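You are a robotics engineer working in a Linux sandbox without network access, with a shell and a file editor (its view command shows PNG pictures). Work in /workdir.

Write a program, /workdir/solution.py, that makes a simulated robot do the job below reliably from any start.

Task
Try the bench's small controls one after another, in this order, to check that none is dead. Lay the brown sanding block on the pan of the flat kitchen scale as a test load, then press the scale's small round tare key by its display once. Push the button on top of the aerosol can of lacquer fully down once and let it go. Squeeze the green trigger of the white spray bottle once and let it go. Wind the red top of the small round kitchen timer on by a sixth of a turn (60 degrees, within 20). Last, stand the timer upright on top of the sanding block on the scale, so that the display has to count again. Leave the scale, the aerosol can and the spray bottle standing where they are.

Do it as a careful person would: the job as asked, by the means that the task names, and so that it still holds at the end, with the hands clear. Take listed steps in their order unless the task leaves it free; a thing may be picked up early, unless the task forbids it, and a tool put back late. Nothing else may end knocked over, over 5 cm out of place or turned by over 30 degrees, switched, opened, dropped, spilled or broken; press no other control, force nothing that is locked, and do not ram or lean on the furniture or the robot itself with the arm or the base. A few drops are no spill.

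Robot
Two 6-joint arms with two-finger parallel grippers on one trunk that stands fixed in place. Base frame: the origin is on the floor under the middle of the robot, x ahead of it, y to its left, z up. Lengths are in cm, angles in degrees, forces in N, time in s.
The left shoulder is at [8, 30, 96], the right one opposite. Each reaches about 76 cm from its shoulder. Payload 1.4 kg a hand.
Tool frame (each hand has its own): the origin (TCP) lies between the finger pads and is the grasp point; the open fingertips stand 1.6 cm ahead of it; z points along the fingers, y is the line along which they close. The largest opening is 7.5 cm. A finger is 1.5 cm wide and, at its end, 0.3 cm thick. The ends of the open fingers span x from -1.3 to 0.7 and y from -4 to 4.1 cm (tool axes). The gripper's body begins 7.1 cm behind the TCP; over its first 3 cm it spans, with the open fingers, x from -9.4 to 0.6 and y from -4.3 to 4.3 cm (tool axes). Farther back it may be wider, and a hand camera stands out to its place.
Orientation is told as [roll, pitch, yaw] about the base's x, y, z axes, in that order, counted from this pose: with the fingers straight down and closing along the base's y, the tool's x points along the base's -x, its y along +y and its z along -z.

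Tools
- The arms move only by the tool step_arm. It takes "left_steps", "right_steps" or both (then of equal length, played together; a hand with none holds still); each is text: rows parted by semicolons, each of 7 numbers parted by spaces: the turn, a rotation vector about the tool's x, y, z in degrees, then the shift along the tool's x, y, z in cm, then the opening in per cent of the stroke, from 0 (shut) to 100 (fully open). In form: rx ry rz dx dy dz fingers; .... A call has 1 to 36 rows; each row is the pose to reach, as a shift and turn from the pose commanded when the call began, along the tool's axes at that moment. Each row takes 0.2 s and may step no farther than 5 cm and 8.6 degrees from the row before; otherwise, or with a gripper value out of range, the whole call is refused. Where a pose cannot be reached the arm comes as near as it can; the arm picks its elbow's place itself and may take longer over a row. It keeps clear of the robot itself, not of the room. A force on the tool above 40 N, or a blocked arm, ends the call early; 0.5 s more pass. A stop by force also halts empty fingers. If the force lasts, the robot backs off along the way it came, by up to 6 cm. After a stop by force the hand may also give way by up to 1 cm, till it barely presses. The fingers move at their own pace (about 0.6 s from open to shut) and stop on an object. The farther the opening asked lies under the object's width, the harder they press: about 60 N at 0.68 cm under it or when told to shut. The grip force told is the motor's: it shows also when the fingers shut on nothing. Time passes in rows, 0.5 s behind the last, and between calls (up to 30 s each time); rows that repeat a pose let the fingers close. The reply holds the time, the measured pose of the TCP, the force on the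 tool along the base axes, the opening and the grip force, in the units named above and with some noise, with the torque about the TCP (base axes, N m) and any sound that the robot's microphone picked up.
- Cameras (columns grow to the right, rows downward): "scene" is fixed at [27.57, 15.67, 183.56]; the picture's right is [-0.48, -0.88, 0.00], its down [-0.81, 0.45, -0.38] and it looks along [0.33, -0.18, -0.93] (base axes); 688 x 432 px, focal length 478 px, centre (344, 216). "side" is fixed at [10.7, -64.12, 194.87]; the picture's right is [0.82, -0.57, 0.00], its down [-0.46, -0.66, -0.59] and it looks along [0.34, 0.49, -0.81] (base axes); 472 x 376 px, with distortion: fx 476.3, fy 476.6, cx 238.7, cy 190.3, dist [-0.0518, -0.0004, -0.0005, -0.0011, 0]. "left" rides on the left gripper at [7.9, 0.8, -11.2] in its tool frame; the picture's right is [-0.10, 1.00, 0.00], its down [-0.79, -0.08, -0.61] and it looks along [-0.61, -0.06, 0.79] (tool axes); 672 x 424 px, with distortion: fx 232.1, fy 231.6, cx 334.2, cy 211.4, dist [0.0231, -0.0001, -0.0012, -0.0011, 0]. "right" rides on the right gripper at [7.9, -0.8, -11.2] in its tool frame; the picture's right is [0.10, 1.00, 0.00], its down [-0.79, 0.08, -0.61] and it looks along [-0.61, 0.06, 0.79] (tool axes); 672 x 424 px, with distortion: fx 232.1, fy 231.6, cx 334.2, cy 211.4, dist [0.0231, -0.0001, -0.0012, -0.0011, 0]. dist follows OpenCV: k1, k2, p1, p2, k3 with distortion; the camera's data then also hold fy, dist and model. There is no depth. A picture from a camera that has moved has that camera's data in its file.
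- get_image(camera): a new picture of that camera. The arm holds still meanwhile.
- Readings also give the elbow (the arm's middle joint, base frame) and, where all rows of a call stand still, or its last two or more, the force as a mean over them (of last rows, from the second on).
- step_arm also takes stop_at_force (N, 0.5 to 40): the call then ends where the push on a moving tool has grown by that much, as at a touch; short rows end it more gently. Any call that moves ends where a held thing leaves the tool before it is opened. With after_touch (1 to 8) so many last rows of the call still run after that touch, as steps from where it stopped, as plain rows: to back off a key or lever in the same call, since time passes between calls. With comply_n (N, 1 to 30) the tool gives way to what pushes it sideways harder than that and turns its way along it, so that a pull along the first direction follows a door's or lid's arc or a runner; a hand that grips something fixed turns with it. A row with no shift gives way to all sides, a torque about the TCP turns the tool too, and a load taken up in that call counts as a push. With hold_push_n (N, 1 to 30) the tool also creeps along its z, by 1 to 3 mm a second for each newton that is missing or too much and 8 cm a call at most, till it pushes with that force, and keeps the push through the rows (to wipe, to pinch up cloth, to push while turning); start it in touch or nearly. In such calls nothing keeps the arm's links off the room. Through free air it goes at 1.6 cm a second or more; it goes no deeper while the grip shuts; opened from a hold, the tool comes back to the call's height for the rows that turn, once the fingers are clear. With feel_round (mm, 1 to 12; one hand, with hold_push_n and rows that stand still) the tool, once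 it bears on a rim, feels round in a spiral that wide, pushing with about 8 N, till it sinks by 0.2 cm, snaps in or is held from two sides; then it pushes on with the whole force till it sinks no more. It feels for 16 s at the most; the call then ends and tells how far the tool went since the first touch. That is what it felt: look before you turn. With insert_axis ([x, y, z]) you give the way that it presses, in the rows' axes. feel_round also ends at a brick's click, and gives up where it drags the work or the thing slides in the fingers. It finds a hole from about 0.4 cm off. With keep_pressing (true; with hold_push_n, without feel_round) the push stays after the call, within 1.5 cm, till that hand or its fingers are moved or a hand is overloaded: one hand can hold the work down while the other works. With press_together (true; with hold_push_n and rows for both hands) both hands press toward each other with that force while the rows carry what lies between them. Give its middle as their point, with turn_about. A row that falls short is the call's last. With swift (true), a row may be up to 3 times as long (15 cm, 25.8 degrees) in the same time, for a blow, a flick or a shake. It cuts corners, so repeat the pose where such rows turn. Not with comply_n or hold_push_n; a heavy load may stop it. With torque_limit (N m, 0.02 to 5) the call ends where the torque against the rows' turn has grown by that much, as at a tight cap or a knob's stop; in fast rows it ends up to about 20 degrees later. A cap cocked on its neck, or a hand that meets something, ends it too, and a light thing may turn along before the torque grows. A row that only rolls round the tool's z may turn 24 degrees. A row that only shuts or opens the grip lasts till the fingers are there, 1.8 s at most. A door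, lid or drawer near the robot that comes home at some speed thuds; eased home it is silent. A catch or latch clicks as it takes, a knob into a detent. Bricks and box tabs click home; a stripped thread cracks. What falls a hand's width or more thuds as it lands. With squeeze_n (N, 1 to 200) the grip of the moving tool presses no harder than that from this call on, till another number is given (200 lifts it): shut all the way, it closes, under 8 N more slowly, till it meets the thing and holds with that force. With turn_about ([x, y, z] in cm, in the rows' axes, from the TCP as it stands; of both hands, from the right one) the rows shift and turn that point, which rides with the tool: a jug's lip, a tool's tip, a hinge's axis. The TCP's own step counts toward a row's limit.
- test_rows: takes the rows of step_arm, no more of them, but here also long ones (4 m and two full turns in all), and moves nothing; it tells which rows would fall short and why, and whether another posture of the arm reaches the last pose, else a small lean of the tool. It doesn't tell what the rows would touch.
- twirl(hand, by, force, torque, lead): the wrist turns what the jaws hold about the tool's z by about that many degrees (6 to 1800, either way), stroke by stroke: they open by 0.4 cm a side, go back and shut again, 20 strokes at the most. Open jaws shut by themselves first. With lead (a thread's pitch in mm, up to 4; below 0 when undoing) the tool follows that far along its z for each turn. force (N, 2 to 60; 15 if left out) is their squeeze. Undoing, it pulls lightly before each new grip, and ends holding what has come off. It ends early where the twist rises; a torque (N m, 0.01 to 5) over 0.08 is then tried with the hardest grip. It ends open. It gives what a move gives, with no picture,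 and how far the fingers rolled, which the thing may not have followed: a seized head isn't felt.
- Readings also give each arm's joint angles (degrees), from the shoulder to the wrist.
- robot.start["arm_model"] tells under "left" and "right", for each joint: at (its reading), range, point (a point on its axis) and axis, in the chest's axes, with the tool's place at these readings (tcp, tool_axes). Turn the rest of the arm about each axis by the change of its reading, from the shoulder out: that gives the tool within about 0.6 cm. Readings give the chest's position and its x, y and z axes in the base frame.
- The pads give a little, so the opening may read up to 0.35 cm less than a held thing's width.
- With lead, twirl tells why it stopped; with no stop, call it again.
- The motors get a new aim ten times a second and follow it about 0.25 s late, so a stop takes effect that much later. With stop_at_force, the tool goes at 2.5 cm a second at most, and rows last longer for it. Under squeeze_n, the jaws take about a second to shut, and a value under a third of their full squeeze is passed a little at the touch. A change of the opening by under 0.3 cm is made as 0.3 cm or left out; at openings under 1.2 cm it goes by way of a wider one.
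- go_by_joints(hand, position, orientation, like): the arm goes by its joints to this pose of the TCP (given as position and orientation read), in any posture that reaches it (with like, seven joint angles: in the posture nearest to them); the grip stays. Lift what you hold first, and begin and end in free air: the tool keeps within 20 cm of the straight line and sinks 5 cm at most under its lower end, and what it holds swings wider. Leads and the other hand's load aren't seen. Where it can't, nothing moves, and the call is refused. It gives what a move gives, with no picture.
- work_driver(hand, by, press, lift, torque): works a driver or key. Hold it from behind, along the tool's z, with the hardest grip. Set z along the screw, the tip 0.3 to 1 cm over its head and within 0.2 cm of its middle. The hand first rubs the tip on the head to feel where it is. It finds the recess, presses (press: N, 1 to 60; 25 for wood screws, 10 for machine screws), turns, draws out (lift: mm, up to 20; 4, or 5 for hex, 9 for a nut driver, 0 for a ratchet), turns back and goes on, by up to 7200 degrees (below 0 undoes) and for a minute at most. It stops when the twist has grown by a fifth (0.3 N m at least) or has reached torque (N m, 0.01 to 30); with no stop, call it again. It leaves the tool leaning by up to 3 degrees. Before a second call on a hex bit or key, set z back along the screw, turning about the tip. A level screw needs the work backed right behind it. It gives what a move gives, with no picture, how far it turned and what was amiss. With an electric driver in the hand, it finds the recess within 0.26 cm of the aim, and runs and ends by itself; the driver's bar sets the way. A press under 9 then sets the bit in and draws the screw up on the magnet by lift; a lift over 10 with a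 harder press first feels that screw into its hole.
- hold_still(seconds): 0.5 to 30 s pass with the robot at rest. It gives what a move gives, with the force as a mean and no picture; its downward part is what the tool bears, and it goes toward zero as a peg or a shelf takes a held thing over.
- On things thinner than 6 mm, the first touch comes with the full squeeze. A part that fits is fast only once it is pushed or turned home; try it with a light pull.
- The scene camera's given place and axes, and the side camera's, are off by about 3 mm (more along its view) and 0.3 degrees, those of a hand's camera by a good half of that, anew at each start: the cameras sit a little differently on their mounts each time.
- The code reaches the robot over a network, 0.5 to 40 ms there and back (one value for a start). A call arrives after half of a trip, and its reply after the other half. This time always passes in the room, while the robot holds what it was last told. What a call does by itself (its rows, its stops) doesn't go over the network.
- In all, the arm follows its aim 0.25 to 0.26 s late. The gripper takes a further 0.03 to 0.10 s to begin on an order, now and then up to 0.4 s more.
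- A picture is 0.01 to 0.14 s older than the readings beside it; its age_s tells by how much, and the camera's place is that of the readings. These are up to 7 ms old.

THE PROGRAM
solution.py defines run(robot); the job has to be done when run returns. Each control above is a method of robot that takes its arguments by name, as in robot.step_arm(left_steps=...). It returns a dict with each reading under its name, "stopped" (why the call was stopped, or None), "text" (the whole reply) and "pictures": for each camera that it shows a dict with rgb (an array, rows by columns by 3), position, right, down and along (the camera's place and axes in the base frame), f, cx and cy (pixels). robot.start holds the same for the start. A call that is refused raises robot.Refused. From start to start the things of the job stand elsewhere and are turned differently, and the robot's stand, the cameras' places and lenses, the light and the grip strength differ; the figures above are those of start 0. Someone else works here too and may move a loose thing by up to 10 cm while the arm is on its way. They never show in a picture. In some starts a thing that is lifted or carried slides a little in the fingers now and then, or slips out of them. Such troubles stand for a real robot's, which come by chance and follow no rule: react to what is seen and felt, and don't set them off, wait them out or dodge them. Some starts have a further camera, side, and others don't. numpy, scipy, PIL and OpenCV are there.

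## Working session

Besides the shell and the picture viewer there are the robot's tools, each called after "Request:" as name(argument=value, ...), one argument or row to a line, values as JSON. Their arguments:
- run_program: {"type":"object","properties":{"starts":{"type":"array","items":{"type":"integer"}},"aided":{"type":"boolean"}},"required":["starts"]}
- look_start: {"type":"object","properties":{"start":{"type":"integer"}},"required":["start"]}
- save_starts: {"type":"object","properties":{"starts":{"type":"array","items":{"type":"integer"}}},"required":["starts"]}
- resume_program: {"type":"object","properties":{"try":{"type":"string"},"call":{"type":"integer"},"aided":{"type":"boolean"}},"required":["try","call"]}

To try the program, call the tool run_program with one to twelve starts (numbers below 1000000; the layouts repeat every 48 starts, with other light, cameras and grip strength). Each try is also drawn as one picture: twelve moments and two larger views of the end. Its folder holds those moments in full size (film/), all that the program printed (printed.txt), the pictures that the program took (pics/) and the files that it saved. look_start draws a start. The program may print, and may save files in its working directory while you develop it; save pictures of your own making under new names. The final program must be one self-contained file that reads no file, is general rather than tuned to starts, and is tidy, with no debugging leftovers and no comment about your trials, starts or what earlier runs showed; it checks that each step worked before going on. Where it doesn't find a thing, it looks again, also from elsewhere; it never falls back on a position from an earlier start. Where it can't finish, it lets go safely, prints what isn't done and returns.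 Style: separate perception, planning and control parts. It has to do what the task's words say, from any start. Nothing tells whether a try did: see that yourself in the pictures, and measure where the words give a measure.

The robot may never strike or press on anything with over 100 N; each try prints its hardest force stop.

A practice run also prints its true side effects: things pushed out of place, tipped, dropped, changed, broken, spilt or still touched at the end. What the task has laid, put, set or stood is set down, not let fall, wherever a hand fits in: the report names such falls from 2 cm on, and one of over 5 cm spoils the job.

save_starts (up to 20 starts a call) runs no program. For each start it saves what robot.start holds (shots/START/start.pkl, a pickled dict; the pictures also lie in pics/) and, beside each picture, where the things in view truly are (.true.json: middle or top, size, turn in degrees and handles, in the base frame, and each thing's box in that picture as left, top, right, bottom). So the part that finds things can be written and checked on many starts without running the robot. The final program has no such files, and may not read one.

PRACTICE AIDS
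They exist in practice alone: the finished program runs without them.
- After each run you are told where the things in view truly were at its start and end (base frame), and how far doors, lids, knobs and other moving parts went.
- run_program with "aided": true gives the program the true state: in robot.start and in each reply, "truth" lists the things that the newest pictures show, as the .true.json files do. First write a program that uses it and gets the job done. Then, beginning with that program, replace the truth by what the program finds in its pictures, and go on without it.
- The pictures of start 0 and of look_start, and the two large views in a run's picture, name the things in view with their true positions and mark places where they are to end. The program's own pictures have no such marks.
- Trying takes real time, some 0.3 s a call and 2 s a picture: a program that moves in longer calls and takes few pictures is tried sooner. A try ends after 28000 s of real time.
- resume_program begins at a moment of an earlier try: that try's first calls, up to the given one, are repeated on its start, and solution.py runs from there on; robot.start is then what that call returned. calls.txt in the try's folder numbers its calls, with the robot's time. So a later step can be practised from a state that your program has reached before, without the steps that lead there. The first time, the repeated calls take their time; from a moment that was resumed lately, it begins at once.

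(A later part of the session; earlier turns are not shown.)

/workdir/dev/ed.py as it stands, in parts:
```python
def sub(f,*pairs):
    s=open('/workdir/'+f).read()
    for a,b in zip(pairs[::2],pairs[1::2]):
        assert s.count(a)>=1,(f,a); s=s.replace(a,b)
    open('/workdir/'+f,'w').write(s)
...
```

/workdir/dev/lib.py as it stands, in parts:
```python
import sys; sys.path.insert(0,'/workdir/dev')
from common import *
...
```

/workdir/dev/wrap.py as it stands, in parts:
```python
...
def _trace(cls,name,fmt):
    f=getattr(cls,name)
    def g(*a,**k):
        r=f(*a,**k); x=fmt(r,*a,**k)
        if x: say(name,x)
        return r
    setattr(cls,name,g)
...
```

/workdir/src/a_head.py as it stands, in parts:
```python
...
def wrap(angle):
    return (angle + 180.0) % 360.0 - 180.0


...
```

```bash
cd /workdir; cat src/e_eyes.py src/f_plan.py
```

```text
def dial_reading(view, place):
    """How far the timer's dial is wound past a numeral (0 to 60); None if its pointer is out of sight."""
    angles = bearing(transform(inverse(place), view.eye)) + np.arange(-60.0, 61.0)

    def band(colour, low, high):
        ring = TIMER_RADIUS * np.c_[np.cos(np.radians(angles)), np.sin(np.radians(angles)), 0 * angles]
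        points = transform(place, ring + np.linspace(low, high, 7)[:, None, None] * UP)
        return np.mean(view.sample(COLOURS.index(colour), points) * view.shows(points), axis=0)

    pointer = gaussian_filter1d(band("red", 2.3, 3.0), 1.5)
    at = np.argmax(pointer)
    if pointer[at] < 0.15 or abs(at - 60) > 50:
        return None
    ink = band("dark", 4.45, 4.9)
    ink = gaussian_filter1d(ink - minimum_filter1d(ink, 21), 4) * np.cos(np.radians(np.arange(-60, 61)))
    return float(at - np.argmax(ink[:60] + ink[60:120])) % 60


def within_reach(points):
    """Which points lie on the part of the bench that the job's things can be on."""
    from_shoulder = np.hypot(points[:, 0] - 8, np.abs(points[:, 1]) - 30)
    return (from_shoulder < 78) & (points[:, 0] > 28)


def surface_under(points, places):
    """The height at which a thing would rest at these points."""
    heights = np.full(len(points), BENCH_TOP)
    for name in ("scale", "block"):
        if name in places:
            place = places[name]
            inside = distances(name, place, points * [1, 1, 0] + UP * (place[2, 3] + 1)) < 0
            heights[inside] = np.maximum(heights[inside], place[2, 3] + MODELS[name].prisms[0][6])
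    return heights


def evidence(views, name, place, others):
    """How far views speak for (above zero) or against a thing at a place, and the place fitted to them."""
    total = 0.0
    for view in views:
        fitted = refine(view, {name: place}, RESTING, (5, 3), others)[0][name]
        contour = Contour(view, name, fitted, others)
        support = contour.support()
        total += support - 0.35 * contour.in_sight
        place = fitted if support > SURE else place
    return total, place


class Eyes:
    """Keeps the places of the things, and the arms' offsets, in step with what the cameras show."""

    def __init__(self, robot, hands):
        self.robot, self.hands = robot, hands
        self.places = {}
        self.fixed = [camera for camera in ("scene", "side") if camera in robot.start["pictures"]]
        self.mounts = {name: self.find_mount(name) for name in HANDS}

    def find_mount(self, name):
        """The camera's pose on a hand, from how it sees the open fingers."""
        picture, tool = self.robot.start["pictures"][name], read_pose(self.robot.start, name)
        view = View(picture, camera_of(picture))
        refine(view, {"open fingers": tool}, FIXED, (10, 6, 4, 3, 3), camera_doubt=np.eye(6) * 0.17 ** 2)
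        return inverse(tool) @ view.camera

    def view(self, camera):
        """A new view, its camera and the things that it bears out fitted to each other."""
        picture = self.robot.get_image(camera=camera)["pictures"][camera]
        balls = np.concatenate([hand.balls() for hand in self.hands.values()])
        hand = self.hands.get(camera)
        if hand is None:
            view = View(picture, camera_of(picture), balls)
            self.register(view, np.diag([0.4, 0.4, 0.6, 0.3, 0.3, 0.3]) ** 2, view.eye)
            return view
        view = View(picture, hand.pose @ self.mounts[camera], balls)
        if hand.load:
            self.fit_load(view, hand)
        doubt = self.register(view, hand.arm.pose_doubt(hand.posture), hand.pose[:3, 3])
        if doubt is not None:
            hand.arm.learn(hand.posture, view.camera @ inverse(self.mounts[camera]), doubt)
        return view

    def occluders(self):
        return {**self.places, **{hand.load.name: hand.pose @ hand.load.place
                                  for hand in self.hands.values() if hand.load}}

    def register(self, view, doubt, pivot):
        """Fits a view to the known things. Gives the doubt that remains, or None if none is borne out."""
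        start, others = view.camera, self.occluders()
        chosen = {name: place for name, place in self.places.items()
                  if Contour(view, name, place, others).in_sight > 0.6}
        while chosen:
            change = likeliest_change(view, chosen, others, doubt, pivot)
            fitted, remaining = refine(view, chosen, RESTING, (8, 5, 3, 3), others, doubt, pivot, change)
            support = {name: Contour(view, name, place, others).support() for name, place in fitted.items()}
            worst = min(support, key=support.get)
            if support[worst] > LOST and max(support.values()) > SURE:
                for name in fitted:
                    if support[name] > SURE:
                        self.put(name, fitted[name])
                return remaining
            del chosen[worst]
            view.camera = start
        return None

    def put(self, name, place):
        """Notes a place; a thing that is about upright is taken to rest flat on what lies under it."""
        if lean_of(place) < 4:
            under = {other: at for other, at in self.places.items() if name in CARRIED.get(other, ())}
            place = standing([*place[:2, 3], surface_under(place[None, :3, 3], under)[0]], yaw_of(place))
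        self.places[name] = place

    def fit_load(self, view, hand):
        """Finds how the held thing now sits in the fingers."""
        name, expected = hand.load.name, hand.pose @ hand.load.place
        fits = [refine(view, {name: expected}, doubt, reaches)[0][name]
                for doubt, reaches in ((LOOSE / 3, (6, 4, 3)), (LOOSE, (24, 16, 10, 6, 4, 3)))]
        supports = [Contour(view, name, place).support() for place in fits]
        best = int(supports[1] > supports[0] + 0.05)
        if supports[best] > LOST:
            hand.load.place = inverse(hand.pose) @ fits[best]

    def search(self, name, views):
        """Looks for a thing all over the views, and notes the place that they bear out best."""
        others = {other: place for other, place in self.occluders().items() if other != name}
        under = {other: at for other, at in self.places.items() if name in CARRIED.get(other, ())}
        guesses = [self.places[name]] if name in self.places else []
        middle = guesses[0][:3, 3] if guesses else np.array([55.0, 0.0, BENCH_TOP])
        heights = {BENCH_TOP, *surface_under(np.array([at[:3, 3] for at in under.values()]).reshape(-1, 3), under)}
        for view, height in itertools.product(views, heights):
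            def allowed(points):
                return within_reach(points) & (np.abs(surface_under(points, under) - height) < 0.1)
            guesses.append(find(view, name, np.r_[middle[:2], height], allowed, others)[1])
        weighed = [evidence(views, name, guess, others) for guess in guesses if guess is not None]
        weight, place = max(weighed, key=lambda pair: pair[0], default=(0, None))
        if weight > 0.15:
            self.put(name, place)
        return weight > 0.15

    def survey(self, cameras):
        """Looks through these cameras for every thing that they do not clearly show where it was."""
        views, unsure = [], THINGS
        for camera in cameras:
            views.append(self.view(camera))
            if not self.places or camera == cameras[-1]:
                unsure = [name for name in THINGS if name not in self.places
                          or evidence(views, name, self.places[name], self.places)[0] < 0.6]
                unsure = [name for name in unsure if not self.search(name, views)]
        return unsure

    def look(self, hand, name):
        """Gives a view from a hand if it shows the thing, and no other thing has moved."""
        view, others = self.view(hand.name), self.occluders()
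        contours = {other: Contour(view, other, place, others) for other, place in self.places.items()}
        missing = [other for other, contour in contours.items() if contour.support() < (
            LOST if other == name else 0.25 * (contour.in_sight == 1))]
        if not missing:
            return view
        before, views = dict(self.places), [view, *map(self.view, self.fixed)]
        for other in missing:
            self.search(other, views)
        if any(travel(before[other], self.places[other]) > 1.5 for other in missing):
            return None
        if name in missing:
            hand.arm.doubt *= 4
            return None
        return view


# =============================================================================
# Planning
# =============================================================================

PARKS = {"left": pose((32, 36, 108), tool_axes(-22, 44)), "right": pose((32, -36, 108), tool_axes(22, 44))}
PLATFORM_FRONT, PLATFORM_TOP = 16.0, 89.0
CARRY_HEIGHT = 2.0


@dataclass
class Load:
    name: str
    place: np.ndarray  # in the tool frame


@dataclass
class Approach:
    """How a hand comes to a thing: its opening, and its poses in the thing's frame."""
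    hand: str
    opening: float
    standoff: np.ndarray
    work: np.ndarray
    rating: float


def backed(tool, back=4.0, up=3.0):
    """The pose drawn back along the fingers and raised."""
    return pose(UP * up) @ tool @ pose(-UP * back)


def clearance(arm, postures, opening, places, load=None, target=None):
    """For each posture, the least room left round the arm and its load.

    At work on a target, the fingers may touch that, and need less room than the rest of the arm.
    """
    def room(points, names):
        gaps = np.minimum(points[..., 2] - BENCH_TOP,
                          np.maximum(points[..., 0] - PLATFORM_FRONT, points[..., 2] - PLATFORM_TOP))
        for name in names:
            gaps = np.minimum(gaps, distances(name, places[name], points, 8.0))
        return gaps

    centres, radii = arm.balls(postures, opening)
    first = len(radii) - len(finger_balls(0))
    limbs = room(centres[:, :first], places) - radii[:first]
    fingers = room(centres[:, first:], set(places) - {target}) - radii[first:]
    gaps = [limbs, fingers * (2.5 if target else 1.0)]
    if load:
        foot = MODELS[load.name].edges[::7, :3] * [1, 1, 0]
        gaps.append(1.5 * room(transform(arm.poses(postures) @ load.place, foot), places))
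    return np.concatenate(gaps, axis=1).min(1)


def rate(arm, poses, opening, places, target):
    """Rates sets of poses (the last axis before the poses' own) by the slack and the room that they leave."""
    shape = poses.shape[:-2]
    postures = arm.postures(poses).reshape(-1, shape[-1], 6)
    slack = arm.slack(postures.reshape(-1, 6)).reshape(-1, shape[-1]).min(1)
    room = np.zeros(len(slack))
    if np.any(slack > 3):
        room[slack > 3] = clearance(arm, postures[slack > 3].reshape(-1, 6), opening, places,
                                    target=target).reshape(-1, shape[-1]).min(1)
    crooked = np.abs(postures[:, -1, 4] - 90) / 250
    rating = slack.clip(0, 10) / 10 + room.clip(0, 2.5) / 1.25 - crooked
    return np.where(room > 0.6, rating, -np.inf).reshape(shape[:-1])


def waypoints(start, goal, load):
    """Poses that a way may lead through; with a load they keep it upright."""
    random = np.random.default_rng(0)
    if load:
        line = between(start, goal, np.linspace(0, 1, 7))
        low, high = sorted([start[2, 3], goal[2, 3]])
        near = [shifted(p, UP * (z - p[2, 3])) for p in line for z in (low, high, high + 2, high + 4, high + 7)]
        spread, up = np.array([6, 6, 0, 0, 0, 20]), 9
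    else:
        near = [backed(p, back, up) for p in (start, goal) for back in (0, 5, 10) for up in (0, 3, 7, 13, 20)]
        spread, up = np.array([9, 9, 2, 5, 15, 15]), 22
    line = between(start, goal, random.uniform(0, 1, 120))
    return near + [nudged(p, spread * random.standard_normal(6) + np.r_[UP * random.uniform(0, up), 0, 0, 0],
                          p[:3, 3]) for p in line]


def route(arm, start, goal, opening, places, load=None):
    """Poses that lead in straight lines from start to goal, with as much room as is to be had."""
    nodes = np.array([start, goal, *waypoints(start, goal, load)])
    least_slack = min(2.0, *(arm.slack(arm.postures(nodes[:2])) - 0.5))
    if least_slack < -1:
        raise Failure("the pose is out of reach")
    nodes = nodes[arm.slack(arm.postures(nodes)) > least_slack]
    end_room = clearance(arm, arm.postures(nodes[:2]), opening, places, load)

    def spare(poses, margin):
        """Room beyond the margin, which shrinks toward ends that have less."""
        postures = arm.postures(poses)
        if arm.slack(postures).min() <= least_slack:
            return np.array([-1.0])
        eased = [room - 0.15 + 0.15 * travel(end, poses) for room, end in zip(end_room, nodes)]
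        return clearance(arm, postures, opening, places, load) - np.minimum(np.minimum(*eased), margin)

    lengths = np.array([travel(node, nodes) for node in nodes]) + 3.0
    if load:
        heights = nodes[:, 2, 3] - nodes[:2, 2, 3].min()
        lengths *= 1 + 0.1 * (heights + heights[:, None])
    for margin in (2.5, 1.3, 0.6):
        free = spare(nodes, margin) > 0
        costs, checked = np.where(free & free[:, None], lengths, np.inf), set()
        for _ in range(150):
            ahead = dijkstra(costs, indices=1, return_predecessors=True)[1]
            if ahead[0] < 0:
                break
            way = [0]
            while way[-1] != 1:
                way.append(ahead[way[-1]])
            for a, b in set(zip(way, way[1:])) - checked:
                fractions = np.linspace(0, 1, int(travel(nodes[a], nodes[b]) / 1.2) + 3)
                if spare(between(nodes[a], nodes[b], fractions), margin).min() < 0:
                    costs[a, b] = costs[b, a] = np.inf
                    break
                checked.add((a, b))
            else:
                return list(nodes[way[1:]])
    raise Failure("there is no free way")


def best_approach(arms, places, name, opening, options):
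    """The best of options (standoff and work pose in the thing's frame, and a cost) for either hand."""
    poses, costs = np.array([option[:2] for option in options]), np.array([option[2] for option in options])
    poses = np.stack([poses[:, 0], [between(a, b, [0.5])[0] for a, b in poses], poses[:, 1]], axis=1)
    ratings = {hand: rate(arm, places[name] @ poses, opening, places, name) - costs for hand, arm in arms.items()}
    hand = max(ratings, key=lambda hand: ratings[hand].max())
    best = np.argmax(ratings[hand])
    if not np.isfinite(ratings[hand][best]):
        raise Failure(f"no hand can get at the {name}")
    return Approach(hand, opening, poses[best, 0], poses[best, 2], ratings[hand][best])


def plan_key(arms, places):
    """The tip of the shut fingers, steep on the tare key."""
    options = []
    for azimuth, tilt in itertools.product(range(-180, 180, 10), range(10, 50, 5)):
        axes = tool_axes(azimuth, tilt)
        work = pose(TARE_KEY + TIP_RADIUS * UP - axes @ TIP, axes)
        options.append((backed(work), work, abs(tilt - 25) / 50 + abs(azimuth) / 300))
    return best_approach(arms, places, "scale", 0.0, options)


def plan_button(arms, places):
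    """The shut fingers laid flat on the can's button, where they cannot slide off."""
    options = []
    for azimuth, tilt in itertools.product(range(-180, 180, 5), (87, 82)):
        axes = tool_axes(azimuth, tilt)
        work = pose(CAN_BUTTON - axes @ FINGER_EDGE, axes)
        options.append((backed(work, 5.0, 2.0), work, (87 - tilt) / 20))
    return best_approach(arms, places, "can", 0.0, options)


def plan_trigger(arms, places):
    """The fingers from the side round the bottle's collar and its trigger."""
    options = []
    for side, skew, tilt in itertools.product((0, 180), (0, -4, 4, -8, 8), (85, 75, 65)):
        axes = tool_axes(side + skew, tilt)
        work = pose(TRIGGER_GRIP - 0.4 * axes[:, 2], axes)
        options.append((backed(work, 7.0, 0.0), work, abs(skew) / 10 + (85 - tilt) / 40))
    return best_approach(arms, places, "bottle", STROKE, options)


def grip_pose(tilt, tip_height, back=0.0):
    """The hand round a thing, in its frame: pointing along its x, with the fingertips at a height."""
    axes = tool_axes(0, tilt)
    return pose((-back, 0, tip_height + TIP_RADIUS - (axes @ TIP)[2]), axes)


def grips_of(name):
    """The grips by which a thing can be carried, and their costs."""
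    heights, backs = {"block": ((0.8, 1.9), (0, 1.5, 3)), "timer": ((2.0, 3.0, 4.0), (0,))}[name]
    options = list(itertools.product(range(5, 70, 5), heights, backs))
    return (np.array([grip_pose(*option) for option in options]),
            np.array([abs(tilt - 25) / 100 + 0.35 * (height - heights[0]) + 0.15 * back
                      for tilt, height, back in options]))


def alike(name, place, step=10):
    """The places that a thing's symmetry makes the same as this one."""
    return np.array([place @ standing((0, 0, 0), yaw) for yaw in range(0, 360, MODELS[name].symmetry or step)])


def rate_grips(arms, places, name, spots, height=CARRY_HEIGHT):
    """Ratings by hand, spot and grip, for picking a thing up from the spots or setting it down there."""
    work = spots[:, None] @ grips_of(name)[0]
    poses = np.stack([backed(work), backed(work, 2.0, 1.5), work, pose(UP * height) @ work], axis=2)
    return np.array([rate(arm, poses, STROKE, places, name) for arm in arms.values()])


def best_leg(name, sources, source_ratings, goals, goal_ratings):
    """The best rating of carrying a thing in one grip, and the hand, source, goal and grip that give it."""
    turn = np.abs(wrap(np.array([[yaw_of(goal) - yaw_of(source) for goal in goals] for source in sources])))
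    a, b = source_ratings[:, :, None], goal_ratings[:, None]
    total = 0.7 * np.minimum(a, b) + 0.15 * (a + b) - turn[..., None] / 300 - grips_of(name)[1]
    return total.max(), np.unravel_index(np.argmax(total), total.shape)


def free_spots(places, name):
    """Points near a thing where it could stand: on bench that is known to be there, as things stand on it."""
    corners = [transform(place, MODELS[other].edges[:, :3])[:, :2] for other, place in places.items()]
    hull = cv2.convexHull(np.concatenate(corners).astype(np.float32))
    steps = sorted(itertools.product(np.arange(-21, 22, 3.0), repeat=2), key=lambda step: np.hypot(*step))
    points = places[name][:2, 3] + steps
    return [np.r_[point, BENCH_TOP] for point in points if cv2.pointPolygonTest(hull, tuple(point), True) > 2]


def stands_free(places, name, place):
    foot = transform(place, MODELS[name].edges[:, :3] * [1, 1, 0] + UP)
    return all(distances(other, at, foot).min() > 1.5 for other, at in places.items() if other != name)


def plan_leg(arms, places, name, goals):
    """The approach that picks a thing up to set it on one of the goals, and that goal."""
    sources = alike(name, places[name])
    others = {other: place for other, place in places.items() if other != name}
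    rating, (hand, source, goal, grip) = best_leg(name, sources, rate_grips(arms, places, name, sources),
                                                  goals, rate_grips(arms, others, name, goals))
    frame = inverse(places[name]) @ sources[source]
    work = sources[source] @ grips_of(name)[0][grip]
    approach = Approach(list(arms)[hand], STROKE, inverse(places[name]) @ backed(work),
                        inverse(places[name]) @ work, rating)
    return approach, goals[goal] @ inverse(frame)


def plan_stopover(arms, places, name, goals):
    """A place on the bench from which a thing can be carried to the goals, and the rating by that way."""
    others = {other: place for other, place in places.items() if other != name}
    sources = alike(name, places[name])
    source_ratings, goal_ratings = rate_grips(arms, places, name, sources), rate_grips(arms, others, name, goals)
    spots = [standing(point, yaw) for point in free_spots(places, name)
             for yaw in range(0, max(MODELS[name].symmetry, 1), 15)]
    best = (-np.inf, None)
    for spot in [spot for spot in spots if stands_free(places, name, spot)][:60]:
        turns = alike(name, spot)
        ratings = rate_grips(arms, others, name, turns)
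        rating = min(best_leg(name, sources, source_ratings, turns, ratings)[0],
                     best_leg(name, turns, ratings, goals, goal_ratings)[0])
        if rating > best[0] + 0.1:
            best = rating, turns
    return best


def plan_winding(arms, places, wanted=60):
    """The approach to the timer's dial that leaves most room for a clockwise turn, and that turn."""
    step, tilts = 5, np.arange(15, 70, 5)
    turns = alike("timer", places["timer"], step)
    work = turns[:, None] @ np.array([grip_pose(tilt, DIAL_GRIP_HEIGHT) for tilt in tilts])
    poses = np.stack([backed(work), backed(work, 2.0, 1.5), work], axis=2)
    options = []
    for hand, arm in arms.items():
        ratings = worst = rate(arm, poses, STROKE, places, "timer") - np.abs(tilts - 35) / 60
        for count in range(1, wanted // step + 1):
            worst = np.minimum(worst, np.roll(ratings, count, axis=0))
            index = np.unravel_index(np.argmax(worst), worst.shape)
            options.append((worst[index] - 15 / (count * step), hand, index, count * step))
    rating, hand, index, turn = max(options, key=lambda option: option[0])
    standoff, _, grip = inverse(places["timer"]) @ poses[index]
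    return Approach(hand, STROKE, standoff, grip, rating), turn
```

```bash
cd /workdir; cat src/g_control.py src/h_job.py; echo -------; cat dev/wrap.py dev/x1.py dev/ed.py
```

```text
# =============================================================================
# Control
# =============================================================================

class Interrupted(Exception):
    """The robot ended a move early."""


class Hand:
    """Moves one soft arm and its gripper. Its command is the aim plus a lead that overcomes friction."""

    FRICTION = np.array([0.2, 0.7, 0.6, 0.45, 0.3, 0.3])  # the lead that a moving joint needs
    LOAD_WEIGHT = 0.8

    def __init__(self, robot, name, readings):
        self.robot, self.name, self.readings = robot, name, readings
        self.arm = Arm(robot.start, name)
        self.fingers, self.load, self.heard = 100.0, None, []
        self.resync()

    @property
    def reading(self):
        return np.array(self.readings[f"{self.name}_joint angles"], float)[Arm.JOINTS]

    @property
    def posture(self):
        return self.reading + self.arm.offsets

    @property
    def pose(self):
        return self.arm.poses(self.posture)[0]

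    @property
    def aimed_pose(self):
        return self.arm.poses(self.aim + self.arm.offsets)[0]

    @property
    def opening(self):
        return float(np.clip(self.readings[f"{self.name}_opening"], 0, STROKE))

    def balls(self):
        centres, radii = self.arm.balls(self.posture, self.opening)
        return np.c_[centres[0], radii]

    def resync(self):
        """Makes the command the pose that is read, so that it is known again."""
        self.aim, self.command = self.reading, self.reading
        self.lead, self.strain = np.zeros(6), np.zeros(6)
        with contextlib.suppress(self.robot.Refused):
            self.readings.update(self.robot.go_by_joints(
                hand=self.name, position=self.readings[f"{self.name}_position"],
                orientation=self.readings[f"{self.name}_orientation"]))

    def send(self, commands, **options):
        """Plays commanded joint angles as rows, with long steps split."""
        rows = [self.command]
        for command in commands:
            change = change_between(*self.arm.poses([rows[-1], command]))
            count = 1 + int(max(np.linalg.norm(change[:3]) / 4.5, np.linalg.norm(change[3:]) / 7))
            rows.extend(np.linspace(rows[-1], command, count + 1)[1:])
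        for chunk in np.array_split(np.array(rows[1:]), (len(rows) + 34) // 36):
            steps = inverse(self.arm.poses(self.command)) @ self.arm.poses(chunk)
            table = np.c_[rotation_vector(steps), steps[:, :3, 3], np.full(len(steps), self.fingers)]
            text = ";".join(" ".join(f"{value:.3f}" for value in row) for row in table)
            reply = self.robot.step_arm(**{f"{self.name}_steps": text}, **options)
            self.readings.update(reply)
            self.command = chunk[-1]
            self.heard.append(str(reply.get("heard", "")))
            trouble = reply["stopped"] or next((key for key in reply if "out of reach" in key), None)
            if trouble:
                self.resync()
                raise Interrupted(trouble)

    def commands(self, poses, pushes=0.0, at=None):
        """The commands that lead the hand through poses while it bears down at a point (or its TCP)."""
        postures = self.arm.postures(poses)
        if np.isnan(postures).any():
            raise Interrupted("a pose on the way is out of reach")
        commands = []
        for tool, posture, push in zip(poses, postures, np.broadcast_to(pushes, len(poses))):
            aim = posture - self.arm.offsets
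            self.lead = np.clip(self.lead + 3 * (aim - self.aim), -self.FRICTION, self.FRICTION)
            self.aim = aim
            force = UP * (self.LOAD_WEIGHT * bool(self.load) - push)
            self.strain = self.arm.strain(posture, force, tool[:3, 3] if at is None else at)
            commands.append(aim + self.lead + self.strain)
        return commands

    def follow(self, poses, pace=2.0, push=0.0):
        """Goes through poses in straight lines, easing in and out, at pace cm a row on average."""
        path = []
        for a, b in zip([self.aimed_pose, *poses], poses):
            phases = np.linspace(0, np.pi, int(travel(a, b) / pace) + 4)[1:]
            path.extend(between(a, b, (1 - np.cos(phases)) / 2))
        self.send(self.commands(np.array(path + path[-1:] * 2), push))

    def settle(self, goal, tolerance=0.12):
        """Corrects the command until the joints are read at the goal."""
        self.aim = self.arm.postures(goal)[0] - self.arm.offsets
        for _ in range(4):
            change = change_between(self.pose, goal)
            if np.linalg.norm(change * [1, 1, 1, 0.12, 0.12, 0.12]) < tolerance:
                break
            error = self.aim - self.reading
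            way = np.sign(error)
            lead = way * np.clip((self.command - self.strain - self.reading) * way, 0.6 * self.FRICTION,
                                 2.5 * self.FRICTION)
            command = np.where(np.abs(error) > 0.06, self.aim + lead + self.strain, self.command)
            self.send(np.linspace(self.command, command, 3)[[1, 2, 2, 2]])
        self.lead = np.clip(self.command - self.strain - self.aim, -self.FRICTION, self.FRICTION)

    def bear_down(self, tool, pushes, at=None):
        """Stays at a pose while the downward push takes these values, a row each."""
        self.send(self.commands(np.array([tool] * len(pushes)), pushes, at))

    def set_fingers(self, opening, squeeze=40):
        if self.fingers != 100 * opening / STROKE:
            self.fingers = 100 * opening / STROKE
            self.send([self.command] * 7, squeeze_n=squeeze)

    def clicked(self):
        """Whether a click was heard since this was last asked."""
        heard, self.heard = self.heard, []
        return any("click" in sound for sound in heard)


# =============================================================================
# The job
# =============================================================================

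class Job:
    """The steps of the bench check, each of which makes sure that it has worked."""

    def __init__(self, robot):
        readings = dict(robot.start)
        self.hands = {name: Hand(robot, name, readings) for name in HANDS}
        self.arms = {name: hand.arm for name, hand in self.hands.items()}
        self.eyes = Eyes(robot, self.hands)
        self.places = self.eyes.places
        self.parked = set()

    # ---- getting about ----

    def go(self, hand, goal):
        """Takes a hand to a pose by a free way, after the other one has made room."""
        self.parked.discard(hand.name)
        way = route(hand.arm, hand.aimed_pose, goal, hand.opening, self.places, hand.load)
        hand.follow(way, pace=1.2 if hand.load else 2.0)

    def park(self, name):
        if name not in self.parked:
            self.go(self.hands[name], PARKS[name])
            self.parked.add(name)

    def take_turn(self, name):
        """The hand that is to work next; the other one makes room."""
        for other in set(HANDS) - {name}:
            self.park(other)
        return self.hands[name]

    def survey(self):
        """Finds the things, first from where the hands begin and then with the hands out of the way."""
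        self.eyes.survey([*self.eyes.fixed, *HANDS])
        left = self.hands["left"]
        left.follow([shifted(left.pose, 7 * UP)])
        self.park("left")
        self.eyes.survey([*self.eyes.fixed, "left"])
        self.park("right")
        missing = self.eyes.survey([*self.eyes.fixed, *HANDS])
        if set(missing) - {"stamp"}:
            raise Failure(f"cannot find the {missing[0]}")

    def reach(self, name, plan):
        """Brings a hand to the standoff of a planned approach to a thing, in sight of it."""
        for _ in range(5):
            approach = plan()
            hand, planned_for = self.take_turn(approach.hand), self.places[name]
            self.go(hand, self.places[name] @ approach.standoff)
            hand.set_fingers(approach.opening)
            if self.eyes.look(hand, name) and travel(planned_for, self.places[name]) < 2.5:
                return hand, approach
        raise Failure(f"cannot get a clear sight of the {name}")

    def close_in(self, hand, name, standoff, work):
        """Goes from the standoff to a pose at a thing. Gives the view from there, or None after backing off."""
        start = self.places[name] @ standoff
        hand.follow([start, self.places[name] @ work], pace=0.7)
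        for _ in range(3):
            goal = self.places[name] @ work
            if travel(hand.pose, goal) > 1.5:
                break
            hand.settle(goal)
            view = self.eyes.look(hand, name)
            if not view:
                break
            if np.linalg.norm(change_between(hand.pose, self.places[name] @ work)[:3]) < 0.25:
                return view
        hand.follow([start], pace=0.7)
        return None

    # ---- carrying ----

    def rests_on(self, name, base, point):
        """Whether a thing stands upright close to a point of another."""
        offset = transform(inverse(self.places[base]), self.places[name][:3, 3]) - point
        return np.linalg.norm(offset[:2]) < 1.5 and abs(offset[2]) < 0.6 and lean_of(self.places[name]) < 6

    def plan_carry(self, name, base, point):
        """Plans the next leg of a thing's way to a point of another. Notes where that leg ends."""
        approach, goal = plan_leg(self.arms, self.places, name, alike("timer", self.places[base] @ pose(point)))
        self.goal = base, inverse(self.places[base]) @ goal
        if approach.rating < 1.6:
            rating, spots = plan_stopover(self.arms, self.places, name,
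                                          alike("timer", self.places[base] @ pose(point)))
            if rating > approach.rating + 0.3:
                approach, goal = plan_leg(self.arms, self.places, name, spots)
                self.goal = None, goal
        if not np.isfinite(approach.rating):
            raise Failure(f"no hand can carry the {name}")
        return approach

    def pick(self, name, hand, approach):
        if not self.close_in(hand, name, approach.standoff, approach.work):
            return False
        hand.set_fingers(0)
        if not 5.6 < hand.opening < 6.6:
            return False
        hand.load = Load(name, inverse(hand.pose) @ self.places.pop(name))
        hand.follow([shifted(hand.aimed_pose, CARRY_HEIGHT * UP)], pace=0.7)
        return True

    def put(self, hand, base, goal):
        """Carries the load over its goal, aligns it by sight and sets it down."""
        def tool(height):
            return pose(UP * height) @ (self.places[base] @ goal if base else goal) @ inverse(hand.load.place)

        for attempt in range(5):
            self.go(hand, tool(CARRY_HEIGHT))
            hand.settle(tool(CARRY_HEIGHT), 0.2)
            seen = self.eyes.look(hand, base)
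            if hand.opening < 5.6:
                raise Interrupted("the load has slipped out")
            if (seen or attempt > 1) and travel(hand.pose, tool(CARRY_HEIGHT)) < 1.2:
                break
        else:
            raise Failure(f"cannot align the {hand.load.name}")
        hand.follow([tool(1.0), tool(-0.5)], pace=0.4)

    def let_go(self, hand):
        """Opens the fingers and draws them back."""
        if hand.load:
            load, hand.load = hand.load, None
            self.eyes.put(load.name, hand.pose @ load.place)
        hand.set_fingers(STROKE)
        hand.follow([backed(hand.pose)], pace=0.8)

    def carry(self, name, base, point):
        """Sets a thing on a point of another."""
        for _ in range(8):
            hand, approach = self.reach(name, lambda: self.plan_carry(name, base, point))
            try:
                if self.pick(name, hand, approach):
                    self.put(hand, *self.goal)
            except Interrupted as reason:
                print(reason)
            if hand.fingers < 100:
                self.let_go(hand)
            if (self.eyes.look(hand, name) or self.eyes.look(hand, name)) and self.rests_on(name, base, point):
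                return
        raise Failure(f"the {name} will not stay on the {base}")

    # ---- the controls ----

    def press(self, name, plan, point, pushes):
        """Presses a button down once with the shut fingers; tries again only if it has not clicked."""
        for _ in range(4):
            hand, approach = self.reach(name, lambda: plan(self.arms, self.places))
            hover = shifted(approach.work, 0.9 * UP)
            if not self.close_in(hand, name, approach.standoff, hover):
                continue
            place = self.places[name]
            hand.clicked()
            hand.follow([place @ approach.work], pace=0.4)
            hand.bear_down(place @ approach.work, pushes, transform(place, point))
            hand.follow([place @ shifted(hover, UP), place @ approach.standoff], pace=1.0)
            if hand.clicked():
                return
        raise Failure(f"the button of the {name} does not click")

    def lay_block(self):
        self.carry("block", "scale", PAN)

    def press_tare(self):
        self.press("scale", plan_key, TARE_KEY, [2, 4, 5, 5])

    def push_can(self):
        self.press("can", plan_button, CAN_BUTTON, [4, 8, 12, 15, 15, 15, 15, 12, 8])

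    def squeeze_trigger(self):
        for _ in range(4):
            hand, approach = self.reach("bottle", lambda: plan_trigger(self.arms, self.places))
            if not self.close_in(hand, "bottle", approach.standoff, approach.work):
                continue
            hand.clicked()
            hand.set_fingers(0, squeeze=35)
            squeezed = hand.clicked() or 5.0 < hand.opening < 5.5
            hand.set_fingers(STROKE)
            hand.follow([self.places["bottle"] @ approach.standoff], pace=0.7)
            if squeezed:
                return
        raise Failure("the trigger does not give")

    def plan_wind(self):
        approach, self.stroke = plan_winding(self.arms, self.places)
        if not np.isfinite(approach.rating):
            raise Failure("no hand can turn the timer")
        return approach

    def twist(self, hand, angle, push):
        """Turns the timer's dial clockwise. Pushed down, its body stays; lifted, it turns along."""
        hand.set_fingers(0)
        start, axis = hand.aimed_pose, self.places["timer"][:3, 3]
        end = turned(start, -angle * UP, axis)
        if push:
            hand.bear_down(start, np.linspace(0, push, 5)[1:])
            hand.follow([end], pace=0.8, push=push)
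            hand.bear_down(end, np.linspace(push, 0, 5)[[1, 2, 3, 4, 4]])
        else:
            hand.follow([shifted(start, 0.4 * UP), shifted(end, 0.4 * UP), end], pace=1.0)
        self.let_go(hand)

    def wind_timer(self):
        """Winds stroke by stroke and reads the dial; first turns the timer till its pointer is in sight."""
        wound, approach = 0.0, None
        for _ in range(24):
            hand, approach = self.reach("timer", self.plan_wind)
            view = self.close_in(hand, "timer", approach.standoff, approach.work)
            if not view:
                continue
            reading = dial_reading(view, self.places["timer"])
            if reading is None:
                self.twist(hand, self.stroke, 0)
                continue
            wound += (reading - wound + 30) % 60 - 30
            print("wound", wound)
            if wound > 56:
                self.let_go(hand)
                return
            angle = min(self.stroke, 35, 66 - wound)
            self.twist(hand, angle, 12)
            wound += 0.6 * angle
        raise Failure("the dial does not turn")

    def stand_timer(self):
        self.carry("timer", "block", BLOCK_SIZE * UP)

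    def finish(self):
        for name in HANDS:
            self.park(name)


def run(robot):
    job = Job(robot)
    steps = [job.survey, job.lay_block, job.press_tare, job.push_can, job.squeeze_trigger, job.wind_timer,
             job.stand_timer, job.finish]
    for step in steps:
        step()
-------
import pickle, time, traceback
np.set_printoptions(precision=2,suppress=True,linewidth=220)
_run=run
_LOG=[]; _OUT=open('out.txt','w'); _TRUTH={}; _T=[0]
def say(*a): print('%5.1f #%d'%(_T[0],len(_LOG)-1),*a,file=_OUT,flush=True)
class _Rec:
    def __init__(s,r): s.r=r; s.start=r.start; s.Refused=r.Refused; _LOG.append(('start',{},r.start)); s.note(r.start)
    def note(s,o):
        for t in o.get('truth',[]): _TRUTH[t['name']]=t
        _T[0]=o.get('time_s',_T[0])
    def __getattr__(s,n):
        def f(**k):
            try: o=getattr(s.r,n)(**k)
            except s.r.Refused as e: _LOG.append((n,k,None)); say('REFUSED',n,e); raise
            _LOG.append((n,k,o)); s.note(o)
            if o.get('stopped'): say('STOP',o['stopped'])
            if o.get('heard'): say('HEARD',o['heard'])
            return o
        return f
def _trace(cls,name,fmt):
    f=getattr(cls,name)
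    def g(*a,**k):
        r=f(*a,**k); x=fmt(r,*a,**k)
        if x: say(name,x)
        return r
    setattr(cls,name,g)
def _pl(n,p): return '%s(%.1f,%.1f,%.1f|%d%s)'%(n[:2],*p[:3,3],yaw_of(p),'' if lean_of(p)<1 else ' lean%d'%lean_of(p))
def _tool(p):
    z=p[:3,2]; return '(%.1f,%.1f,%.1f az%d t%d)'%(*p[:3,3],bearing(z-p[:3,0]),np.degrees(np.arccos(-z[2])))
def _tr():
    out=[]
    for k,n in(('sanding block','bl'),('kitchen timer','ti')):
        t=_TRUTH.get(k)
        if t: out.append('%s%s|%d,%d'%(n,t['centre'],t['yaw'],t['tilt']))
    return ' '.join(out+[str(_TRUTH[k]['now']) for k in('dial','kitchen scale tare button','lacquer spray button','spray bottle trigger') if k in _TRUTH])
_offs={}
def _view(r,s,c):
    o=s.occluders(); t=' '.join('%s%.2f'%(n[:2],C.support()) for n,p in o.items() for C in[Contour(r,n,p,o)] if C.in_sight>.6)
    if c in HANDS:
        h=s.hands[c]; d=change_between(h.arm.poses(h.reading+_offs.get(c,0))[0],h.pose); _offs[c]=h.arm.offsets
        t+=' d=%s'%d.round(1)
        if h.load: t+=' load '+_pl(h.load.name,h.pose@h.load.place)
    return c+' '+t
_trace(Eyes,'view',_view)
_trace(Eyes,'search',lambda r,s,n,v:'%s %s'%(n,_pl(n,s.places[n]) if r else 'NOT FOUND'))
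_trace(Eyes,'survey',lambda r,s,*a:' '.join(_pl(n,p) for n,p in s.places.items()))
_trace(Eyes,'look',lambda r,s,h,n,*a:'%s %s  T %s'%('ok' if r else 'NO',_pl(n,s.places[n]) if n else '',_tr()))
_trace(Hand,'follow',lambda r,s,p,*a,**k:'%s %d %s lag %s'%(s.name[0],len(p),_tool(p[-1]),change_between(p[-1],s.pose).round(1)))
_trace(Hand,'settle',lambda r,s,p,*a,**k:'%s'%change_between(p,s.pose))
_trace(Hand,'bear_down',lambda r,s,p,*a,**k:'%s F %s T %s'%(change_between(p,s.pose),s.readings[s.name+'_ft_force'],_tr()))
_trace(Hand,'set_fingers',lambda r,s,*a,**k:'%s %.2f T %s'%(a,s.opening,_tr()))
import sys
_trace(Hand,'send',lambda r,s,*a,**k:sys._getframe(2).f_code.co_name in('settle','follow') and '   lead %s err %s'%(s.command-s.aim,s.reading-s.aim))
_dr=dial_reading
def dial_reading(*a):
    r=_dr(*a); say('dial',r,_tr()); return r
for _n in('lay_block','press_tare','push_can','squeeze_trigger','wind_timer','stand_timer'): _trace(Job,_n,lambda r,s:'========== DONE')
def run(robot):
    try: _run(_Rec(robot))
    except Exception: say(traceback.format_exc()); print(traceback.format_exc()[-400:])
    finally:
        say('cpu',time.process_time()); pickle.dump(_LOG,open('log.pkl','wb'))
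def _run(robot):
    job=Job(robot); job.survey()
    for az,tilt,mode in((-15,87,'s'),(0,0,'s'),(-15,87,'k')):
        if tilt:
            axes=tool_axes(az,tilt); work=pose(CAN_BUTTON-axes@[.85,0,-.5],axes)
        else:
            for tilt in range(35,80,2):
                axes=tool_axes(5,tilt); work=pose(CAN_BUTTON+.55*UP-axes@TIP,axes); A=job.arms['right']
                if A.slack(A.postures(job.places['can']@np.array([work,backed(work,3,2)]))).min()>4: break
        ap=Approach('right',0.,backed(work,3,2),work,3)
        hand,ap=job.reach('can',lambda:ap); job.close_in(hand,'can',ap.standoff,shifted(work,.9*UP))
        P=job.places['can']; hand.follow([P@work],pace=.4)
        say('CASE',az,tilt,mode,hand.reading)
        def rep(f): say('X',f,(hand.command-hand.reading).round(1),change_between(hand.pose,hand.arm.poses(hand.command+hand.arm.offsets)[0]).round(1),change_between(P@work,hand.pose)[:3].round(1),hand.readings.get('right_mean force'),_TRUTH['lacquer spray button']['now'],_TRUTH['lacquer spray can']['centre'])
        try:
            if mode=='s':
                for f in (4,6,7,8,9,10,11,12,13,14,15,16,17):
                    hand.send(hand.commands(np.array([P@work]*4),f,transform(P,CAN_BUTTON))); rep(f)
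            else:
                hand.bear_down(P@work,[3,6],transform(P,CAN_BUTTON))
                down=-hand.arm.poses(hand.command)[0][2,:3]
                hand.send(hand.commands(np.array([P@work]*8),[9,12,14,14,14,14,14,14],transform(P,CAN_BUTTON)),hold_push_n=12,insert_axis=[float(x) for x in down],keep_pressing=True); rep('k')
                hand.readings.update(robot.hold_still(seconds=1)); rep('k'); return
        except Interrupted: pass
        hand.follow([P@shifted(work,2*UP),P@ap.standoff],pace=1)
def sub(f,*pairs):
    s=open('/workdir/'+f).read()
    for a,b in zip(pairs[::2],pairs[1::2]):
        assert s.count(a)>=1,(f,a); s=s.replace(a,b)
    open('/workdir/'+f,'w').write(s)
def span(f,a,b,new):
    s=open('/workdir/'+f).read(); i=s.index(a); j=s.index(b,i) if b else len(s)
    open('/workdir/'+f,'w').write(s[:i]+new+s[j:])
```

```bash
cd /workdir; cat > /tmp/p1.py <<'E'
import sys; sys.path.insert(0,'/workdir/dev')
from ed import *
sub('src/h_job.py','[4, 8, 12, 15, 15, 15, 15, 12, 8]','[4, 8, 12, 16, 19, 19, 19, 19, 19, 14, 9, 4, 2, 2, 2]')
sub('dev/wrap.py',"""_trace(Hand,'send',lambda r,s,*a,**k:sys._getframe(2).f_code.co_name in('settle','follow') and '   lead %s err %s'%(s.command-s.aim,s.reading-s.aim))\n""","")
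E
python3 /tmp/p1.py; python3 dev/build.py abcdefgh dev/wrap.py; cat dev/build.py dev/show.py; sed -n 1,200p dev/lib.py
```

```text
1551 lines
import sys,glob
def source(parts='abcdefgh'):
    return ''.join(open(f).read() for f in sorted(glob.glob('/workdir/src/[a-z]_*.py')) if f.split('/')[-1][0] in parts)
if __name__=='__main__':
    s=source(sys.argv[1] if len(sys.argv)>1 else 'abcdefgh')
    for f in sys.argv[2:]: s+='\n\n'+open(f).read()
    open('/workdir/solution.py','w').write(s); print(len(s.splitlines()),'lines')
from lib import *
run=(int(sys.argv[1]),sys.argv[2]); L=runlog(run); ims=[]
for i in map(int,sys.argv[3:]):
    p=list(L[i][2]['pictures'].values())[0]; im=p['rgb'].copy(); cv2.putText(im,str(i),(5,15),0,.5,(255,0,255),1); ims.append(im)
save('z.png',grid(ims,min(2,len(ims))))
import sys; sys.path.insert(0,'/workdir/dev')
from common import *
import common
from build import source
exec(compile(source(),'solution','exec'))
np.set_printoptions(precision=2,suppress=True,linewidth=200)
NAMES={'block':('sanding block',0),'timer':('kitchen timer',-90),'scale':('kitchen scale',90),'can':('lacquer spray can',90),'bottle':('spray bottle',-90),'stamp':('rubber stamp',90)}
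def true_places(things):
    if not isinstance(things,dict): things={t['name']:t for t in things}
    out={}
    for n,(k,dy) in NAMES.items():
        if k in things:
            t=things[k]; out[n]=standing([*t['centre'][:2],t['foot_top_z'][0]],t['yaw']+dy)@pose([0,.35*(n=='bottle'),0])
    return out
class View(View):
    def __init__(s,p,camera=None,balls=np.empty((0,4))):
        super().__init__(p,camera_of(p) if camera is None else camera,balls); s.rgb=p['rgb']
def draw(view,places,S=2,rgb=None,label=False):
    im=cv2.resize(view.rgb if rgb is None else rgb,None,fx=S,fy=S,interpolation=cv2.INTER_CUBIC)
    for n,p in places.items():
        c=Contour(view,n,p,places)
        if not len(c.points): continue
        off,st=c.search(3)
        for uv,o,s in zip((view.project(c.points)+.5)*S-.5,off,st):
            cv2.circle(im,tuple((uv*16).astype(int)),10,(0,255,0) if s>.3 and abs(o)<1.5 else (255,0,255),-1,cv2.LINE_AA,4)
        if label: cv2.putText(im,'%s %.2f'%(n,c.support()),tuple((view.project(c.points).mean(0)*S).astype(int)+10),0,.45,(0,0,255),1)
    return im
def hand_views(n):
    L=runlog(n); last={}
    for i,(name,kw,o) in enumerate(L):
        if not o: continue
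        last.update({k:v for k,v in o.items() if k!='pictures'})
        for c,p in o.get('pictures',{}).items(): yield i,c,p,dict(last)
def robot_balls(arms,o):
    out=[]
    for h in HANDS:
        c,r=arms[h].balls(np.array(o[h+'_joint angles'])[Arm.JOINTS],o[h+'_opening']); out.append(np.c_[c[0],r])
    return np.concatenate(out)
def in_reach(P): return np.min([np.linalg.norm(P[:,:2]-[8,y],axis=1) for y in(30,-30)],0)<76
```

Request:
run_program(
  starts=[0],
  aided=true,
)

```text
start 0: the program ran to its end; ended at 223 s after 124 calls; force stops 0; side effects: none; picture: runs/020_start0/film.png
truly, at the start (base frame, cm): sanding block middle [57.6, 15.8, 81.5], turned 18.0 degrees; kitchen scale pan top [61.8, 0.0, 81.8], turned -90.0 degrees; kitchen scale tare button middle [51.4, -5.5, 81.9], slid to -0.0 (shut 0.0, open 0.2); lacquer spray button middle [70.0, -18.0, 99.2], slid to -0.0 (shut 0.0, open 0.3); spray bottle trigger middle [55.0, -29.9, 102.5], turned to -0.0 degrees (shut 0.0, open 20.0); dial middle [65.3, 30.0, 84.8], turned to 0.0 degrees (shut 0.0, open 355.0); kitchen timer middle [65.3, 30.0, 81.7], turned -104.0 degrees; rubber stamp middle [53.0, 25.0, 83.9], turned -90.0 degrees; spray bottle middle [55.0, -26.3, 93.5], turned 90.0 degrees; kitchen scale middle [60.0, 0.0, 80.9], turned -90.0 degrees; middle table drawer middle [66.1, 50.0, 70.1], slid to 0.0 (shut 0.0, open 32.0); lacquer spray can middle [70.0, -18.0, 89.0], turned -90.0 degrees; right table drawer middle [66.1, -0.5, 70.1], slid to 0.0 (shut 0.0, open 32.0)
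truly, at the end (base frame, cm): sanding block middle [63.2, -0.4, 83.3], turned -11.0 degrees; kitchen scale pan top [61.8, 0.0, 81.8], turned -90.0 degrees; kitchen scale tare button middle [51.4, -5.5, 81.9], slid to -0.0 (shut 0.0, open 0.2); lacquer spray button middle [70.0, -18.0, 99.2], slid to -0.0 (shut 0.0, open 0.3); spray bottle trigger middle [54.7, -29.7, 102.5], turned to -0.0 degrees (shut 0.0, open 20.0); dial middle [65.3, 30.0, 84.8], turned to 0.0 degrees (shut 0.0, open 355.0); kitchen timer middle [65.3, 30.0, 81.7], turned -104.0 degrees; spray bottle middle [55.1, -26.0, 93.5], turned 84.0 degrees; lacquer spray can middle [70.0, -18.0, 89.0], turned -90.0 degrees; rubber stamp middle [53.0, 25.0, 83.9], turned -90.0 degrees; kitchen scale middle [60.0, 0.0, 80.9], turned -90.0 degrees
truly, parts that move: kitchen scale tare button slides from 0 (shut) to 2 (open) mm: -0 at the start, -0 to 2 on the way, -0 at the end; lacquer spray button slides from 0 (shut) to 3 (open) mm: -0 at the start, -0 to -0 on the way, -0 at the end; spray bottle trigger turns from 0 (shut) to 20 (open) degrees: -0 at the start, -0 to -0 on the way, -0 at the end; dial turns from 0 (shut) to 355 (open) degrees: 0 at the start, 0 to 0 on the way, 0 at the end; middle table drawer slides from 0 (shut) to 320 (open) mm: 0 at the start, 0 to 0 on the way, 0 at the end; right table drawer slides from 0 (shut) to 320 (open) mm: 0 at the start, 0 to 0 on the way, 0 at the end
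ck (most recent call last):
  File "solution.py", line 1548, in run
    try: _run(_Rec(robot))
         ~~~~^^^^^^^^^^^^^
  File "solution.py", line 1488, in run
    step()
    ~~~~^^
  File "solution.py", line 1513, in g
    r=f(*a,**k); x=fmt(r,*a,**k)
  File "solution.py", line 1432, in squeeze_trigger
    raise Failure("the trigger does not give")
<run_path>.Failure: the trigger does not give
```

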